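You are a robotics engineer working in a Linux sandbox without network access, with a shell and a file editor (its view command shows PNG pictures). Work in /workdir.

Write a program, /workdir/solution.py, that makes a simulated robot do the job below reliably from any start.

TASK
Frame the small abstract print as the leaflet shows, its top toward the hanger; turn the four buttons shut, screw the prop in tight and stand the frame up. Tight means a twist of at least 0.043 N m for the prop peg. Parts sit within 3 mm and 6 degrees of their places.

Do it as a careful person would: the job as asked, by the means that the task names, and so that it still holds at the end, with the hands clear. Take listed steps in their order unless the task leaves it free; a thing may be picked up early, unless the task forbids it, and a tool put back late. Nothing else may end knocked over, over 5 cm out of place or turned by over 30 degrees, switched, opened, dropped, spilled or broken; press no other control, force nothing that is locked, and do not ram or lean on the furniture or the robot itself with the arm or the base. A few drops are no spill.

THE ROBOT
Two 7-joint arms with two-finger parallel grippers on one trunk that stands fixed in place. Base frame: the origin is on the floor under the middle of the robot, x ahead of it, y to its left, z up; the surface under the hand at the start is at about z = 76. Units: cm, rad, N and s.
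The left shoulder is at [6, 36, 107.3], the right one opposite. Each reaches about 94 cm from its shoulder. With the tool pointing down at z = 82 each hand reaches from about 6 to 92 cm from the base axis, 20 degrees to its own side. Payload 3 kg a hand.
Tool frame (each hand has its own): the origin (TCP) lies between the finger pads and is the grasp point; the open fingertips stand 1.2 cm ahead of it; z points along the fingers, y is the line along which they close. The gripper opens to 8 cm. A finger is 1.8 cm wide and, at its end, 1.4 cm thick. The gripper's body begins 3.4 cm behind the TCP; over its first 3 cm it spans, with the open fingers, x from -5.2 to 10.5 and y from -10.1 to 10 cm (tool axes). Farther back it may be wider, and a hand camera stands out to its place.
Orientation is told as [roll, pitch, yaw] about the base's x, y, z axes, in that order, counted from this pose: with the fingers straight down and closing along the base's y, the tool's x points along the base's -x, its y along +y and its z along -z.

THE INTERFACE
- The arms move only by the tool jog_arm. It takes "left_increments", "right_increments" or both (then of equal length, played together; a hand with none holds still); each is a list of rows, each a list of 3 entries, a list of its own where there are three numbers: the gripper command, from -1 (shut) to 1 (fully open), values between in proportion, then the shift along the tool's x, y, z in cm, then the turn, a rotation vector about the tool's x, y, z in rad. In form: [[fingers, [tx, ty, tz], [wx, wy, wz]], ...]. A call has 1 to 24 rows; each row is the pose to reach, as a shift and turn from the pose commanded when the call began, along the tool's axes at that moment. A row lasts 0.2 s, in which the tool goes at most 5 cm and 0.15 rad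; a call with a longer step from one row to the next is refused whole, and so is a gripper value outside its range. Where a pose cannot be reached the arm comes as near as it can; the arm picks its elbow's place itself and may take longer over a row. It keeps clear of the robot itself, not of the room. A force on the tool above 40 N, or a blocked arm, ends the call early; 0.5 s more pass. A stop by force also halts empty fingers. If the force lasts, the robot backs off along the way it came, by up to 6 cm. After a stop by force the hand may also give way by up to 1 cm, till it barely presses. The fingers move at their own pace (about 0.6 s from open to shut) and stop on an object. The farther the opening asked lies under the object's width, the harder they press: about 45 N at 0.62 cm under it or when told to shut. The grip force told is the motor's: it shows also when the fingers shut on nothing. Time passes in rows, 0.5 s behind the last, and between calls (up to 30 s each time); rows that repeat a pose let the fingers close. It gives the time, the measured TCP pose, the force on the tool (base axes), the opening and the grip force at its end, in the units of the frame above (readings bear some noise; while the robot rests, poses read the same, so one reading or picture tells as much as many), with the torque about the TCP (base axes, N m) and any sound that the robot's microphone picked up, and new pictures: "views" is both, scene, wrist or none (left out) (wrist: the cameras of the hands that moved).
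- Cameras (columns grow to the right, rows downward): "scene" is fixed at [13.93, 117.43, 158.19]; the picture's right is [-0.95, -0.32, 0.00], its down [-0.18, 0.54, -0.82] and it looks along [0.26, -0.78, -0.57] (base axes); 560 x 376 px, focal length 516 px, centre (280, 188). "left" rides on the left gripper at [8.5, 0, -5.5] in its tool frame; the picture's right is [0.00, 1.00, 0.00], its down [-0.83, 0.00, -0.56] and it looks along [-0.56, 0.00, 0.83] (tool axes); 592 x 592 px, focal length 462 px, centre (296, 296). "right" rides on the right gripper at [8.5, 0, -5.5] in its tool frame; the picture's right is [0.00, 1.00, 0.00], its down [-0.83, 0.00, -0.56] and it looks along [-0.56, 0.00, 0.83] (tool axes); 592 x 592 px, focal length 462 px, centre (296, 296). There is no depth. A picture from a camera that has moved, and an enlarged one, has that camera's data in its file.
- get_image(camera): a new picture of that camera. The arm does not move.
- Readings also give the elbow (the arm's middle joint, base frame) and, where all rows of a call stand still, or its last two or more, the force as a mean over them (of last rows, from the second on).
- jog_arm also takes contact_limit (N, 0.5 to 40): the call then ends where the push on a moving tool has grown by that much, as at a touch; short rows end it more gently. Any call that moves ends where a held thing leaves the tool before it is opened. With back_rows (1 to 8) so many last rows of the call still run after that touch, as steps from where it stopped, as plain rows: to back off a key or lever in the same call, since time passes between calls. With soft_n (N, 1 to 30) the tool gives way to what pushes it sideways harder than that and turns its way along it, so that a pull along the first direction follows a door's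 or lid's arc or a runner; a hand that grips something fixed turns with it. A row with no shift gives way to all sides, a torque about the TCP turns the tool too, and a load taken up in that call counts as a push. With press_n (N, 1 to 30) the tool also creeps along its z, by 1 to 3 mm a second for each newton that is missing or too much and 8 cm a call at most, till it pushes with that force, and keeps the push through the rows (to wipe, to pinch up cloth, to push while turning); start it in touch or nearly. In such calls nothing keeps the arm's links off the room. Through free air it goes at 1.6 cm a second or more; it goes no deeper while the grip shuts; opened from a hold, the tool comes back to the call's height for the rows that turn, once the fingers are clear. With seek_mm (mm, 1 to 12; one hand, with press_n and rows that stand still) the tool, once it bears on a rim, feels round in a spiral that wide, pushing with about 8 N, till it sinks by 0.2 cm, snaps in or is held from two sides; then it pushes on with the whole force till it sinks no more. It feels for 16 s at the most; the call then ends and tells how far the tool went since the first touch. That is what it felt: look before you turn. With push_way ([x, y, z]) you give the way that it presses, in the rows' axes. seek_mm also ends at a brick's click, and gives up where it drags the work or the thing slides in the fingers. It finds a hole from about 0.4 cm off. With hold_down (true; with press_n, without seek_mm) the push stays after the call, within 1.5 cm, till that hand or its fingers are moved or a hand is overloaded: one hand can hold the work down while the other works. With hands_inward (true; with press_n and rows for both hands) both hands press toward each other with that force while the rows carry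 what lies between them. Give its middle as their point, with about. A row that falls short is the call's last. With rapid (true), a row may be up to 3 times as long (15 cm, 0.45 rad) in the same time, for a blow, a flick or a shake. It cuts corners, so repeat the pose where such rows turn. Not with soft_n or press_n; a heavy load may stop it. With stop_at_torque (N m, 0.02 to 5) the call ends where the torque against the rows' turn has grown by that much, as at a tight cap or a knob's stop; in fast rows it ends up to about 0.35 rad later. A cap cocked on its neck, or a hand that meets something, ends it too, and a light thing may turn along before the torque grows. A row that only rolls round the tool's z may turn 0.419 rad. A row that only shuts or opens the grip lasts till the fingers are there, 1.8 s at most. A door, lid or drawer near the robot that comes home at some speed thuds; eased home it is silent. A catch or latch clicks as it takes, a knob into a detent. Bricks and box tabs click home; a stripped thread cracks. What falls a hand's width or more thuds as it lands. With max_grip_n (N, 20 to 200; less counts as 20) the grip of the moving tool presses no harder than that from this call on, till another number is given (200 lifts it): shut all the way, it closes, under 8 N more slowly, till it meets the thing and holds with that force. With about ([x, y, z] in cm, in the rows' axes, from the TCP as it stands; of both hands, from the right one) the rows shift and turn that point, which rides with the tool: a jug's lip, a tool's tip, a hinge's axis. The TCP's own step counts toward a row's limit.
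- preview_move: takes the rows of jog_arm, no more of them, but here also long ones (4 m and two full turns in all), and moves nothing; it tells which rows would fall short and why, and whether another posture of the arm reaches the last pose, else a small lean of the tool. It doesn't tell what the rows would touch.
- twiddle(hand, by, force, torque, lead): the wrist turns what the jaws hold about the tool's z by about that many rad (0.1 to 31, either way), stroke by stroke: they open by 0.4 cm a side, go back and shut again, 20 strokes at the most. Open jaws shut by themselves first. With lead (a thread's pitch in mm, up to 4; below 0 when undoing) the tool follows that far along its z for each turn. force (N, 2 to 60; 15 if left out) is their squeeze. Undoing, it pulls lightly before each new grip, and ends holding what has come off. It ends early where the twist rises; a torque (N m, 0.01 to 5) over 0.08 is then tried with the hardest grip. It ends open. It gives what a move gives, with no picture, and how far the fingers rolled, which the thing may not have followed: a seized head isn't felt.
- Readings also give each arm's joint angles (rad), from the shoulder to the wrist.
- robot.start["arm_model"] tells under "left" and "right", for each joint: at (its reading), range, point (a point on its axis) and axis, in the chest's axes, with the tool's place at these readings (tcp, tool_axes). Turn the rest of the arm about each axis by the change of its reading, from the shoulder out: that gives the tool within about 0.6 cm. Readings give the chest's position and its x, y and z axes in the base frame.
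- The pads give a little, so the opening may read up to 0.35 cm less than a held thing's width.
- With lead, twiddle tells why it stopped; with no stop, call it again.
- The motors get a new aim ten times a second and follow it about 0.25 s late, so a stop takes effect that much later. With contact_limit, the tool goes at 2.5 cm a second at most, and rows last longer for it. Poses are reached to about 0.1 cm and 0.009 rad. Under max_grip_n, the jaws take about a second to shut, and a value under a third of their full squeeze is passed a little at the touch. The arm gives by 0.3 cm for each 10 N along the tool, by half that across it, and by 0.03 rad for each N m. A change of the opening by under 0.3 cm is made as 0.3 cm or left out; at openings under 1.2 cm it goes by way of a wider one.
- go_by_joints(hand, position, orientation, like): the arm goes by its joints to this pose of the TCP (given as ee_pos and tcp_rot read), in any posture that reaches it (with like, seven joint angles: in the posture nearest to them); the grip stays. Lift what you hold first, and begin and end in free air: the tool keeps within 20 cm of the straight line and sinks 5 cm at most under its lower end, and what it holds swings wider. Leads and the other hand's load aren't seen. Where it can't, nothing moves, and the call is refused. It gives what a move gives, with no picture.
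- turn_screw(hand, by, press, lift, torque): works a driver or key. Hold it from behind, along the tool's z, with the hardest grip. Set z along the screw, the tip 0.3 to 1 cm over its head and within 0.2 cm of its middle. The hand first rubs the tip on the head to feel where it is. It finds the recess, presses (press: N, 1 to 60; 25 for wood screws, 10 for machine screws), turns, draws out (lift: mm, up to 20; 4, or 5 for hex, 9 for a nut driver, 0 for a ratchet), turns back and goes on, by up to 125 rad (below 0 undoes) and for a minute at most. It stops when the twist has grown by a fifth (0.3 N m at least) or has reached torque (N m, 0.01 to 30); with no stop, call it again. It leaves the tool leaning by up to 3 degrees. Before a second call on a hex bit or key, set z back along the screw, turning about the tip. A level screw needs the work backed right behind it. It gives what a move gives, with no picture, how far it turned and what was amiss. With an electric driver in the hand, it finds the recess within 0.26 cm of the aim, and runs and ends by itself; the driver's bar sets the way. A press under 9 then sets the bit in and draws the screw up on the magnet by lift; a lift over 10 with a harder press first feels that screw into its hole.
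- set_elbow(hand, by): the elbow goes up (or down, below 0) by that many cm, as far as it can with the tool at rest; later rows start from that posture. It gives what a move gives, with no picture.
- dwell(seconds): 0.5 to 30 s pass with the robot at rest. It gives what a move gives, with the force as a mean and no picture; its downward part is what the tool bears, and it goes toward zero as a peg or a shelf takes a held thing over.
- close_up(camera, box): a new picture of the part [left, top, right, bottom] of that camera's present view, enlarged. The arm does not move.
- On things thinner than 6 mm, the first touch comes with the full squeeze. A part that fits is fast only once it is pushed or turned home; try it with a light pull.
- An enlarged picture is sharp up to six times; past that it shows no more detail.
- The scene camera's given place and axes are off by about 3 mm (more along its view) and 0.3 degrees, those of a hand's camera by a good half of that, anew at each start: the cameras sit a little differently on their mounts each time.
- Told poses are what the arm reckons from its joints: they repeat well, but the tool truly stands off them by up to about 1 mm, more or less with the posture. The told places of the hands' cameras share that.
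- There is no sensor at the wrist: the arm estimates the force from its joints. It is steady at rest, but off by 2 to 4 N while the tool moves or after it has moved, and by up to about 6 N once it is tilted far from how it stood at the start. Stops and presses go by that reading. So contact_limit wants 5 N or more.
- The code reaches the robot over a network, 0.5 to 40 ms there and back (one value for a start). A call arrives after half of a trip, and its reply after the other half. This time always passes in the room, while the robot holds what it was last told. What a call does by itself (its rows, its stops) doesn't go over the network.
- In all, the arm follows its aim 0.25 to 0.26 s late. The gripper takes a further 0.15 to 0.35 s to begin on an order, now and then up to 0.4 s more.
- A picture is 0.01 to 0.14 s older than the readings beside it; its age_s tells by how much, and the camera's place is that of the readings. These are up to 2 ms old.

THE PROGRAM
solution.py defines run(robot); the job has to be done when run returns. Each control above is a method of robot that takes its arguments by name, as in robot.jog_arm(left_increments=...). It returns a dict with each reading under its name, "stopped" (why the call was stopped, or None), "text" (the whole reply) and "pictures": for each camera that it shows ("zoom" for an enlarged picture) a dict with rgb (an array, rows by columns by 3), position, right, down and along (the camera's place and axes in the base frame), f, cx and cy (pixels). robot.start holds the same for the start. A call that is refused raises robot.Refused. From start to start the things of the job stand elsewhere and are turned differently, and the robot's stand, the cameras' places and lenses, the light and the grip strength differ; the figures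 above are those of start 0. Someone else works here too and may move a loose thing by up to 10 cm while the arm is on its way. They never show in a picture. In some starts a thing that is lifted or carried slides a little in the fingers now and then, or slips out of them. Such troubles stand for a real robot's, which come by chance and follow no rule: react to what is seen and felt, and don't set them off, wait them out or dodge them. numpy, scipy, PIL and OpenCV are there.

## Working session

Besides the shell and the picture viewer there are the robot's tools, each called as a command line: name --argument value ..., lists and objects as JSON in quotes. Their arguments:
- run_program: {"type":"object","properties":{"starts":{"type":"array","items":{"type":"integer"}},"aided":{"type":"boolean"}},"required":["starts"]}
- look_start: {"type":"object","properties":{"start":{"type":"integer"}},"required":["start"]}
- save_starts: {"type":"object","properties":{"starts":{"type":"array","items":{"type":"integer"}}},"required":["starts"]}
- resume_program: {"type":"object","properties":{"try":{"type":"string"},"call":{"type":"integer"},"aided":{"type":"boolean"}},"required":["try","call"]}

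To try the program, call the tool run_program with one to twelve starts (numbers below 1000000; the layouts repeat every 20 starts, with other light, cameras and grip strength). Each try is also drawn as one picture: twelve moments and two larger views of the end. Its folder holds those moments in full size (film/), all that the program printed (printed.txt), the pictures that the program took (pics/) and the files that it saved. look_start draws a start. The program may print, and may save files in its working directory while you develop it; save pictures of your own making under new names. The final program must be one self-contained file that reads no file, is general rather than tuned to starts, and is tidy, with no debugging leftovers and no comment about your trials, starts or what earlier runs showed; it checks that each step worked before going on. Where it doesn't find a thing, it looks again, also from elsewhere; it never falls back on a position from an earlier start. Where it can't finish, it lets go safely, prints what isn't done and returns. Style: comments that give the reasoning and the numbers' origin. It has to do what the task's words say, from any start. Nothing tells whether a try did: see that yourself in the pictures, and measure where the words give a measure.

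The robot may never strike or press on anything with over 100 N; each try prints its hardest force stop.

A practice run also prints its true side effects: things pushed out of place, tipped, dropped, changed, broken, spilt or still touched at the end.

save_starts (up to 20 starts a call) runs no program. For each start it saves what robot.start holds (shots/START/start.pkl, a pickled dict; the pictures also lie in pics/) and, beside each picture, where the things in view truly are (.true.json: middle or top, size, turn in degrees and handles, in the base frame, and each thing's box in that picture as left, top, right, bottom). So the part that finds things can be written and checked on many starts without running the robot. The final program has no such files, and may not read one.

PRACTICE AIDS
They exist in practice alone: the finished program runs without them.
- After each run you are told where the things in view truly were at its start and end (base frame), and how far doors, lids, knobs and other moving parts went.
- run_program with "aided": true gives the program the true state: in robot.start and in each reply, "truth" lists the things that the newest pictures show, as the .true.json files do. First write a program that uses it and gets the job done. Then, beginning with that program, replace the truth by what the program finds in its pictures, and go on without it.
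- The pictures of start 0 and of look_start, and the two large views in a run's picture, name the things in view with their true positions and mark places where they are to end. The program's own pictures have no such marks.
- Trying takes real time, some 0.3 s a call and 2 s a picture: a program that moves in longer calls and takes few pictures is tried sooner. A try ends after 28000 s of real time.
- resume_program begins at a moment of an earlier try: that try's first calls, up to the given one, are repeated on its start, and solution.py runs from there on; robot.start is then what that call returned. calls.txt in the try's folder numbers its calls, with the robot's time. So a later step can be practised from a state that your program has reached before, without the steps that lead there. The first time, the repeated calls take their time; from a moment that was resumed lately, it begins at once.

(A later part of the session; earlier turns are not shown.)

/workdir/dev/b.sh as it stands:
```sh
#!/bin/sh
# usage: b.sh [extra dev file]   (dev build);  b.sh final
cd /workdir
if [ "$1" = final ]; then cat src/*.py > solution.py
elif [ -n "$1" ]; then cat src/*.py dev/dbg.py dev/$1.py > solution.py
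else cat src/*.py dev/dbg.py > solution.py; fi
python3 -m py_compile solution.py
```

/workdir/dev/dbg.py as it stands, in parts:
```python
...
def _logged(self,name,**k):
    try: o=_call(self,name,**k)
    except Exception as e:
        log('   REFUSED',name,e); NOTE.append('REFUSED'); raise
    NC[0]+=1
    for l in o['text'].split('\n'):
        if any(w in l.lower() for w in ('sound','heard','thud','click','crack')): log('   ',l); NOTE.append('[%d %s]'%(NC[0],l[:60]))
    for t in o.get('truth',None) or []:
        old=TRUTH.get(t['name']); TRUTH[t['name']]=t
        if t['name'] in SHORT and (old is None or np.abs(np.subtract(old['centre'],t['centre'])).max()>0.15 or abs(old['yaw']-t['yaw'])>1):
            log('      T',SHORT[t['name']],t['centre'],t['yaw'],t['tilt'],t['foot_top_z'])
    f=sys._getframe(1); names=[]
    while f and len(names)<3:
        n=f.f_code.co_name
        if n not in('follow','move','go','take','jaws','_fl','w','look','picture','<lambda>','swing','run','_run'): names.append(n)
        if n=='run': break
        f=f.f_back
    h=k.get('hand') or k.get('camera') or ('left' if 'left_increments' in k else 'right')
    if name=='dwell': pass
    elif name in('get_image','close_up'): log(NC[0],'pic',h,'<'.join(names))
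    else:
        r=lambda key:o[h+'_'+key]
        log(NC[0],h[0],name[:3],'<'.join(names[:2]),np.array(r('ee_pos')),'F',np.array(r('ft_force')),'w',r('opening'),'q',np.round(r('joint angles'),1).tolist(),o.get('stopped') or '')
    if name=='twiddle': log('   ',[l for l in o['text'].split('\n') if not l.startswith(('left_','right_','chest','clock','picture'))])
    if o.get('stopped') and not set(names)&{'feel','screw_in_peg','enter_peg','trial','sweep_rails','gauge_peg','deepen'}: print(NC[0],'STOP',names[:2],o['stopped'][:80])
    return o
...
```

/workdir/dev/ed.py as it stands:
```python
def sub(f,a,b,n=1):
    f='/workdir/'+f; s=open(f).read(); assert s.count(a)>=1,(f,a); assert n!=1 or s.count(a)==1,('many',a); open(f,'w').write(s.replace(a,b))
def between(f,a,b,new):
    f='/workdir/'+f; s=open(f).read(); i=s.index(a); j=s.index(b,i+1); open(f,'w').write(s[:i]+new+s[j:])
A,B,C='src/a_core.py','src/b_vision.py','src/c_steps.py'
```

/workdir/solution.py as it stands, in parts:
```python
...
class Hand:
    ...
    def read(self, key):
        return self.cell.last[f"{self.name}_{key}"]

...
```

```bash
cd /workdir; grep -a "passed its limit" runs/*/log.txt | sed -E 's/ q \[[^]]*\]//; s/stopped in row ([0-9]+) \([a-z ]+\): the force on the tool passed its limit at/row \1/; s/\(the readings.*//' | cut -c1-170; python3 - <<'E'
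exec(open('/workdir/dev/ed.py').read())
sub('dev/dbg.py',"    if o.get('stopped') and not set(names)&","    if 'passed its limit' in (o.get('stopped') or ''): print(NC[0],'FORCESTOP',names,o['stopped'][:90])\n    elif o.get('stopped') and not set(names)&")
E
dev/b.sh; python3 -c "import runpy; runpy.run_path('solution.py'); print('ok')"; rm -f log.txt
```

```text
runs/032_start0/log.txt:88 l jog trial [47.12 -1.24 79.96] F [ 2.3  1.4 -1. ] w 0.0 row 1 46 N 
runs/032_start0/log.txt:140 l jog trial [47.65 -2.   79.9 ] F [ 0.9 -1.1  0.4] w 0.61 row 1 46 N 
runs/033_start0/log.txt:5 l jog _f<trial [43.9  -1.04 79.46] F [ 1.8 -2.  -0.5] w 1.6 row 1 40 N 
runs/033_start0/log.txt:149 l jog _f<trial [43.88 -2.01 79.79] F [ 0.7 -0.9 -0.5] w 1.13 row 1 40 N 
runs/033_start0/log.txt:182 l jog _f<trial [43.87 -1.74 79.77] F [ 1.   0.5 -1.8] w 1.41 row 1 45 N 
runs/033_start0/log.txt:193 l jog _f<trial [44.02 -2.09 79.95] F [ 1.5 -0.9  1.8] w 0.27 row 1 40 N 
runs/033_start0/log.txt:233 l jog _f<trial [43.94 -1.8  79.92] F [ 2.2 -1.  -1.8] w 0.61 row 1 40 N 
runs/035_start4/log.txt:85 l jog feel<settle [54.03  1.14 78.5 ] F [-0.9  0.3  0.4] w 7.58 row 18 40 N 
runs/037_start10/log.txt:236 l jog turn_button<turn_buttons [55.67  5.97 79.44] F [0.8 0.8 0.8] w 2.02 row 2 42 N 
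runs/037_start7/log.txt:215 l jog turn_button<turn_buttons [50.22  9.6  79.41] F [ 0.2 -2.3  1.9] w 2.02 row 2 43 N 
runs/037_start9/log.txt:193 l jog turn_button<turn_buttons [67.37 -1.3  79.39] F [ 0.9 -1.4  0.7] w 2.0 row 2 40 N 
runs/039_start32/log.txt:24 r jog look_down<calibrate [ 32.77  17.39 118.53] F [-3.1 -1.1  7.7] w 8.01 row 2 51 N 
runs/039_start32/log.txt:26 r jog calibrate<survey [ 32.38  19.06 116.81] F [0.  1.8 2.2] w 8.01 row 4 55 N 
runs/040_start38/log.txt:123 l jog pinch_up<pick_by_edge [39.75 -5.86 79.75] F [-1.2  2.4  6.9] w 0.0 row 3 40 N 
runs/054_start41/log.txt:114 l jog trial [35.95 -6.   81.53] F [ 0.   0.9 -0.5] w 5.98 row 2 58 N 
runs/054_start41/log.txt:120 l jog trial [36.13 -7.37 80.51] F [0.8 1.2 0.2] w 1.33 row 1 43 N 
runs/054_start41/log.txt:129 l jog trial [36.31 -8.14 80.57] F [1.4 0.7 1.9] w 2.48 row 8 42 N 
runs/054_start41/log.txt:140 l jog trial [36.05 -6.81 81.67] F [-0.7  1.   1.6] w 5.98 row 2 40 N 
runs/060_start73/log.txt:197 r jog turn_button<turn_buttons [31.07  1.78 79.68] F [-1.4 -2.5  2.2] w 0.25 row 3 55 N 
runs/062_start77/log.txt:58 l jog move_frame<place_frame [55.05  1.25 78.85] F [ 0.1 -0.4 -1.1] w 1.52 row 8 40 N 
runs/074_start108/log.txt:84 l jog draw<pick_by_edge [41.51 41.44 80.12] F [-0.2 -1.5 -0.7] w 6.02 row 5 40 N 
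runs/086_start140/log.txt:187 l jog feel<<genexpr> [62.06 11.33 80.79] F [-0.5 -2.9  1.6] w 7.55 row 6 54 N 
runs/086_start149/log.txt:138 l jog coax<put [77.88  6.11 79.03] F [-1.2  1.8  2.2] w 7.56 row 20 40 N 
runs/090_start12/log.txt:177 l jog draw<pick_by_edge [31.1  -4.36 80.16] F [0.1 0.6 1.7] w 6.0 row 2 40 N 
ok
```

run_program --starts '[160,162,167]' --aided true

```text
start 160: the program ran to its end; ended at 854 s after 427 calls; force stops 1, the hardest at 40 N; side effects: none; picture: runs/098_start160/film.png
truly, at the start (base frame, cm): small photo frame middle [51.3, 15.6, 77.1], turned 83.0 degrees; small pane middle [48.0, 50.0, 78.7], turned -90.0 degrees; window mount middle [48.0, 34.0, 78.7], turned -90.0 degrees; small abstract print middle [45.9, -6.7, 78.7], turned -89.0 degrees; small backing board middle [46.1, -22.7, 79.2], turned 91.0 degrees; prop peg middle [58.8, -14.5, 80.7], turned -89.0 degrees; spray bottle trigger middle [62.4, 58.6, 98.5], turned to -0.0 degrees (shut 0.0, open 20.0); checked cloth middle [69.9, -23.2, 76.6], its own corners [[76.4, -27.8, 76.5], [78.1, -30.6, 76.3], [78.6, -30.0, 76.1], [70.2, -22.1, 77.0]], 26% lying open; spray bottle middle [63.0, 55.0, 89.5], turned -80.0 degrees; print board middle [48.5, -14.7, 77.6], turned -89.0 degrees; sand abstract print middle [80.6, -8.3, 76.0], its own corners [[66.5, 3.1, 76.0], [65.2, -17.9, 76.0], [94.8, -19.7, 76.0], [96.1, 1.3, 76.0]], 100% lying open; kitten print middle [80.9, -8.2, 76.1], its own corners [[66.6, 3.1, 76.1], [65.5, -17.9, 76.1], [95.1, -19.4, 76.1], [96.2, 1.5, 76.1]], 100% lying open; rust abstract print middle [81.1, -8.1, 76.1], its own corners [[66.7, 3.1, 76.1], [65.7, -17.9, 76.1], [95.4, -19.2, 76.1], [96.4,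 1.8, 76.1]], 100% lying open; lower left turn button middle [56.4, 7.7, 78.6], turned to 0.0 degrees (shut 0.0, open 180.0); pane board middle [48.0, 42.0, 77.3], turned -90.0 degrees; dry-wipe marker middle [67.6, 44.6, 76.9], turned -108.0 degrees
truly, at the end (base frame, cm): small photo frame middle [60.2, 12.9, 86.3], turned 90.0 degrees; small pane middle [60.2, 13.0, 86.2], turned -90.0 degrees; window mount middle [60.5, 13.0, 86.1], turned -90.0 degrees; small abstract print middle [60.7, 13.0, 86.0], turned -90.0 degrees; small backing board middle [61.6, 12.9, 85.9], turned 90.0 degrees; prop peg middle [63.2, 12.9, 77.7], turned -87.0 degrees; spray bottle middle [63.0, 55.0, 89.5], turned -80.0 degrees; pane board middle [48.0, 42.0, 77.3], turned -90.0 degrees
truly, parts that move: spray bottle trigger turns from 0 (shut) to 20 (open) degrees: -0 at the start, -0 to -0 on the way, -0 at the end; lower left turn button turns from 0 (shut) to 180 (open) degrees: 0 at the start, 0 to 87.9 on the way, 87.9 at the end; upper right turn button turns from 0 (shut) to 180 (open) degrees: 0 at the start, 0 to 91.1 on the way, 91.1 at the end; lower right turn button turns from 0 (shut) to 180 (open) degrees: 0 at the start, 0 to 92.3 on the way, 92.3 at the end; upper left turn button turns from 0 (shut) to 180 (open) degrees: 0 at the start, 0 to 89.7 on the way, 89.7 at the end; left table drawer slides from 0 (shut) to 340 (open) mm: 0 at the start, 0 to 0 on the way, 0 at the end; right table drawer slides from 0 (shut) to 340 (open) mm: 0 at the start, 0 to 0 on the way, 0 at the end
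131 FORCESTOP ['feel', '<genexpr>', 'settle'] stopped in row 24 (left hand): the force on the tool passed its limit at 40 N (the reading
The print is framed and the frame stands.
draw(-0.0 0.7) draw(-0.0 0.3) pinch1.42 deep3.5  dip+0(F-2.3 T-0.06) 0.06 0.05  0.05 0.03 draw(-1.4 0.7) pinch1.41 deep3.5  dip+1(F3.5 T-0.04)  dip+0(F1.5 T0.00) 0.03 0.04  0.02 0.03 b1 b4 b5 b5 pm0.19 pm0.07 pm0.04 pm0.01 tilt 34/0.19 tilt 38/0.83 tilt 109/0.72

start 162: the program ran to its end; ended at 773 s after 377 calls; force stops 0; side effects: none; picture: runs/098_start162/film.png
truly, at the start (base frame, cm): small photo frame middle [61.2, 18.2, 77.1], turned 89.0 degrees; small pane middle [50.4, 51.7, 78.7], turned -89.0 degrees; window mount middle [50.8, 35.7, 78.7], turned -89.0 degrees; small abstract print middle [52.3, -4.7, 78.7], turned -95.0 degrees; small backing board middle [50.9, -20.7, 79.2], turned 85.0 degrees; prop peg middle [64.3, -13.7, 80.7], turned -95.0 degrees; pane board middle [50.6, 43.7, 77.3], turned -89.0 degrees; upper right turn button middle [54.7, 25.4, 78.6], turned to 0.0 degrees (shut 0.0, open 180.0); spray bottle trigger middle [67.4, 58.6, 98.5], turned to -0.0 degrees (shut 0.0, open 20.0); spray bottle middle [68.0, 55.0, 89.5], turned -80.0 degrees; lower right turn button middle [65.2, 25.3, 78.6], turned to 0.0 degrees (shut 0.0, open 180.0); print board middle [54.1, -12.9, 77.6], turned -95.0 degrees; checked cloth middle [74.9, -23.2, 76.6], its own corners [[81.4, -27.8, 76.5], [83.1, -30.6, 76.3], [83.7, -30.0, 76.1], [75.2, -22.1, 77.0]], 26% lying open; dry-wipe marker middle [72.6, 44.6, 76.9], turned -108.0 degrees; sand abstract print middle [85.7, -8.3, 76.0], its own corners [[71.5, 3.1, 76.0], [70.2, -17.9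, 76.0], [99.9, -19.6, 76.0], [101.1, 1.3, 76.0]], 100% lying open; kitten print middle [85.9, -8.1, 76.1], its own corners [[71.6, 3.1, 76.1], [70.5, -17.9, 76.1], [100.1, -19.4, 76.1], [101.2, 1.6, 76.1]], 100% lying open
truly, at the end (base frame, cm): small photo frame middle [66.7, 15.0, 86.3], turned 89.0 degrees; small pane middle [66.7, 15.1, 86.2], turned -91.0 degrees; window mount middle [66.9, 15.1, 86.1], turned -91.0 degrees; small abstract print middle [67.2, 15.1, 86.0], turned -91.0 degrees; small backing board middle [68.0, 15.0, 85.9], turned 89.0 degrees; prop peg middle [69.7, 15.0, 77.7], turned -83.0 degrees; spray bottle trigger middle [67.4, 58.6, 98.5], turned to -0.0 degrees (shut 0.0, open 20.0); pane board middle [50.6, 43.7, 77.3], turned -89.0 degrees
truly, parts that move: upper right turn button turns from 0 (shut) to 180 (open) degrees: 0 at the start, 0 to 91.7 on the way, 91.7 at the end; spray bottle trigger turns from 0 (shut) to 20 (open) degrees: -0 at the start, -0 to -0 on the way, -0 at the end; lower right turn button turns from 0 (shut) to 180 (open) degrees: 0 at the start, 0 to 92.4 on the way, 92.3 at the end; left table drawer slides from 0 (shut) to 340 (open) mm: 0 at the start, 0 to 0 on the way, 0 at the end; upper left turn button turns from 0 (shut) to 180 (open) degrees: 0 at the start, 0 to 90.8 on the way, 90.8 at the end; lower left turn button turns from 0 (shut) to 180 (open) degrees: 0 at the start, 0 to 88.9 on the way, 88.9 at the end; right table drawer slides from 0 (shut) to 340 (open) mm: 0 at the start, 0 to 0 on the way, 0 at the end
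28 SHORT right [ 58.1  18.3 104.9] [ 52.   18.2 114.4]  can: row 3 (row 3: the arm is stretched; short by 3.7 cm and 0.035 rad)']
31 SHORT right [ 59.2  27.2 102.9] [ 55.4  22.6 108.6]  can: row 6 (row 6: the arm is stretched; short by 0.9 cm and 0.07 rad)']
The print is framed and the frame stands.
draw(-0.0 0.7) pinch1.39 deep3.5  dip+0(F0.0 T0.13) 0.05 0.05  0.02 0.04 draw(-1.4 0.8) pinch1.45 deep3.5  dip+0(F0.1 T0.07) 0.02 0.02  0.02 -0.00 b1 b3 b4 b4 pm0.18 pm0.04 pm0.02 tilt 38/0.83 tilt 109/0.77

start 167: the program ran to its end; ended at 757 s after 374 calls; force stops 0; side effects: none; picture: runs/098_start167/film.png
truly, at the start (base frame, cm): small photo frame middle [50.4, 4.3, 77.1], turned 94.0 degrees; small pane middle [47.3, 40.3, 78.7], turned -89.0 degrees; window mount middle [47.7, 24.3, 78.7], turned -89.0 degrees; small abstract print middle [46.0, -13.0, 78.7], turned -90.0 degrees; small backing board middle [46.1, -29.0, 79.2], turned 90.0 degrees; prop peg middle [58.8, -20.9, 80.7], turned -90.0 degrees; spray bottle trigger middle [62.4, 48.6, 98.5], turned to -0.0 degrees (shut 0.0, open 20.0); print board middle [48.5, -21.0, 77.6], turned -90.0 degrees; checked cloth middle [69.9, -33.2, 76.6], its own corners [[76.4, -37.8, 76.5], [78.1, -40.6, 76.3], [78.6, -40.0, 76.1], [70.2, -32.1, 77.0]], 26% lying open; pane board middle [47.5, 32.3, 77.3], turned -89.0 degrees; spray bottle middle [63.0, 45.0, 89.5], turned -80.0 degrees; upper right turn button middle [43.4, 11.0, 78.6], turned to 0.0 degrees (shut 0.0, open 180.0); lower right turn button middle [53.9, 11.8, 78.6], turned to 0.0 degrees (shut 0.0, open 180.0); lower left turn button middle [56.9, -2.4, 78.6], turned to 0.0 degrees (shut 0.0, open 180.0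); sand abstract print middle [80.6, -18.3, 76.0], its own corners [[66.4, -6.9, 76.0], [65.2, -27.9, 76.0], [94.8, -29.7, 76.0], [96.1, -8.7, 76.0]], 100% lying open; kitten print middle [80.8, -18.2, 76.1], its own corners [[66.6, -6.9, 76.1], [65.5, -27.9, 76.1], [95.1, -29.4, 76.1], [96.2, -8.5, 76.1]], 100% lying open
truly, at the end (base frame, cm): small photo frame middle [60.5, 5.2, 86.3], turned 90.0 degrees; small pane middle [60.5, 5.2, 86.2], turned -90.0 degrees; window mount middle [60.8, 5.3, 86.1], turned -90.0 degrees; small abstract print middle [61.1, 5.2, 86.0], turned -90.0 degrees; small backing board middle [61.9, 5.2, 85.9], turned 90.0 degrees; prop peg middle [63.5, 5.3, 77.7], turned -86.0 degrees; spray bottle trigger middle [62.4, 48.6, 98.5], turned to -0.0 degrees (shut 0.0, open 20.0); spray bottle middle [63.0, 45.0, 89.5], turned -80.0 degrees
truly, parts that move: spray bottle trigger turns from 0 (shut) to 20 (open) degrees: -0 at the start, -0 to -0 on the way, -0 at the end; upper right turn button turns from 0 (shut) to 180 (open) degrees: 0 at the start, 0 to 91.1 on the way, 91.1 at the end; lower right turn button turns from 0 (shut) to 180 (open) degrees: 0 at the start, 0 to 91.9 on the way, 91.9 at the end; lower left turn button turns from 0 (shut) to 180 (open) degrees: 0 at the start, 0 to 88.4 on the way, 88.4 at the end; upper left turn button turns from 0 (shut) to 180 (open) degrees: 0 at the start, 0 to 90.1 on the way, 90.1 at the end; left table drawer slides from 0 (shut) to 340 (open) mm: 0 at the start, 0 to 0 on the way, 0 at the end; right table drawer slides from 0 (shut) to 340 (open) mm: 0 at the start, 0 to 0 on the way, 0 at the end
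The print is framed and the frame stands.
draw(-0.0 0.7) pinch1.39 deep3.5  dip+0(F0.8 T0.19) 0.01 -0.01  0.01 -0.01 draw(-1.4 0.7) pinch1.47 deep3.5  dip+0(F0.5 T-0.16) -0.01 0.00  -0.03 -0.03 b0 b4 b6 b6 pm0.19 pm0.05 pm0.02 tilt 37/0.77 tilt 109/0.75
```

```bash
cd /workdir; grep -a -n -E "^(12[4-9]|13[0-6]) " runs/098_start160/log.txt | sed -E 's/ q \[[^]]*\]//' | cut -c1-330; echo; grep -a -E "feel<" runs/098_start16[027]/log.txt | grep -a -E "stopped|row" | sed -E 's/ q \[[^]]*\]//; s/the force on the tool//; s/; the commanded.*//' | cut -c1-200 | head -40
```

```text
185:125 l jog lay_in<bring_pane [58.   14.43 84.78] F [-1.3  0.  -1.3] w 0.31 
187:126 l jog lay_in<bring_pane [58.   14.43 84.77] F [-1.4 -0.3 -1.6] w 1.51 
189:127 l jog lay_in<bring_pane [58.05 17.16 80.98] F [-0.2 -0.4 -0.6] w 5.54 
191:128 l jog lay_in<bring_pane [58.07 18.14 80.97] F [-0.3  0.6 -0.5] w 5.54 
192:129 l jog lay_in<bring_pane [58.   18.17 85.  ] F [0.2 0.8 0.6] w 5.54 
193:130 l jog feel<<genexpr> [62.61 13.53 81.17] F [-0.5  0.4 -0.2] w 7.63 
194:131 l jog feel<<genexpr> [62.54 13.5  78.51] F [-0.1  0.6 -0.1] w 7.63 stopped in row 24 (left hand): the force on the tool passed its limit at 40 N (the readings are from after the stop); the commanded pose is now the measured one
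196:132 l jog feel<<genexpr> [53.54 13.53 81.23] F [ 1.   0.4 -0.4] w 7.63 
197:133 l jog feel<<genexpr> [53.56 13.5  78.5 ] F [-0.4  0.   2.5] w 7.63 
199:134 l jog settle<put [53.54 13.6  88.33] F [ 0.8  0.1 -1.1] w 7.63 
200:135 l jog unwind<bring_mount [ 34.97  12.   116.63] F [ 0.7 -0.2 -0.3] w 7.63 
201:136 l go_ unwind<bring_mount [ 34.97  12.   116.65] F [ 0.8 -0.4 -1.3] w 7.63 

runs/098_start160/log.txt:131 l jog feel<<genexpr> [62.54 13.5  78.51] F [-0.1  0.6 -0.1] w 7.63 stopped in row 24 (left hand):  passed its limit at 40 N (the readings are from after the stop)
runs/098_start167/log.txt:205 l jog feel<<genexpr> [53.66  5.   79.05] F [ 0.7 -1.2  0.6] w 7.61 stopped in row 18 (left hand):  changed by as much as was asked
```

```bash
cd /workdir; grep -a -n -B14 -A14 "sup .* 0\.1[0-9]" runs/098_start160/log.txt | sed -E 's/ q \[[^]]*\]//' | cut -c1-200; ls runs/098_start160/pics | tail -8
```

```text
582-383 l go_ unwind<park [ 34.95  12.   116.67] F [1.9 0.9 0.1] w 2.02 
583-384 l jog park<tip_up [ 34.93  49.97 116.7 ] F [ 0.4 -0.1 -1.2] w 2.02 
584-385 l jog tip_up<stand_up [53.59 12.34 88.21] F [ 0.2 -1.1  0.6] w 4.01 
585-386 l jog tip_up<stand_up [53.68 12.38 84.21] F [ 0.4 -0.6  0.6] w 4.01 
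586-387 l jog tip_up<stand_up [53.68 12.37 84.22] F [ 0.4 -0.7  0.7] w 1.19 
587-      T frame [46.2, 14.1, 81.4] 97.0 33 [76.0, 86.7]
588-      T pane [46.3, 14.1, 81.4] -83.0 33 [77.7, 85.0]
589-      T mount [46.2, 14.2, 81.6] -83.0 34 [77.9, 85.2]
590-      T print [46.2, 14.4, 81.8] -83.0 146 [78.2, 85.5]
591-      T backing [46.1, 14.9, 82.5] 97.0 34 [78.3, 86.6]
592-      T peg [53.1, 18.2, 85.8] -91.0 35 [82.1, 89.6]
593-388 l jog tip_up<stand_up [53.02 19.47 87.71] F [-3.4 -0.4 12.8] w 1.26 
594-389 r jog take_rail<tip_up [38.66  2.53 91.2 ] F [-0.1 -0.8 -1.1] w 7.99 
595-391 pic right take_rail<tip_up<stand_up
596:    sup [46.17 15.52 82.71] 5.10 0.18646555029112466
597-392 r jog unwind<park [ 34.88 -36.   116.65] F [ 0.   1.1 -1.7] w 7.99 
598-393 r go_ unwind<park [ 34.94 -35.98 116.63] F [ 0.2  0.4 -1.4] w 7.99 
599-394 r jog park<tip_up [ 34.96 -50.02 116.58] F [ 0.5  1.  -0.8] w 7.99 
600-      T frame [46.4, 11.8, 77.1] 95.0 0 [76.0, 78.3]
601-      T pane [46.5, 11.8, 77.1] -85.0 0 [77.0, 77.3]
602-      T mount [46.5, 11.8, 77.4] -85.0 0 [77.2, 77.6]
603-      T print [46.4, 11.8, 77.7] -85.0 180 [77.5, 77.8]
604-      T backing [46.5, 11.8, 78.5] 95.0 0 [77.8, 79.2]
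605-      T peg [53.7, 12.4, 82.6] -93.0 0 [78.5, 86.8]
606-395 l jog tip_up<stand_up [53.82 12.38 84.88] F [-0.7  4.1 16.8] w 1.19 
607-396 l jog tip_up<stand_up [53.8  12.41 84.91] F [ 0.7 -0.1 -0.8] w 4.0 
608-397 l jog tip_up<stand_up [53.61 12.4  96.19] F [ 1.2 -0.9 -0.9] w 4.0 
609-398 l jog measure<measure_frame [ 44.95  28.06 101.23] F [-1.3 -1.3 -1. ] w 4.0 
610-400 pic left measure<measure_frame<watch_frame
440_right.json
440_right.png
449_left.json
449_left.png
460_right.json
460_right.png
473_right.json
473_right.png
```

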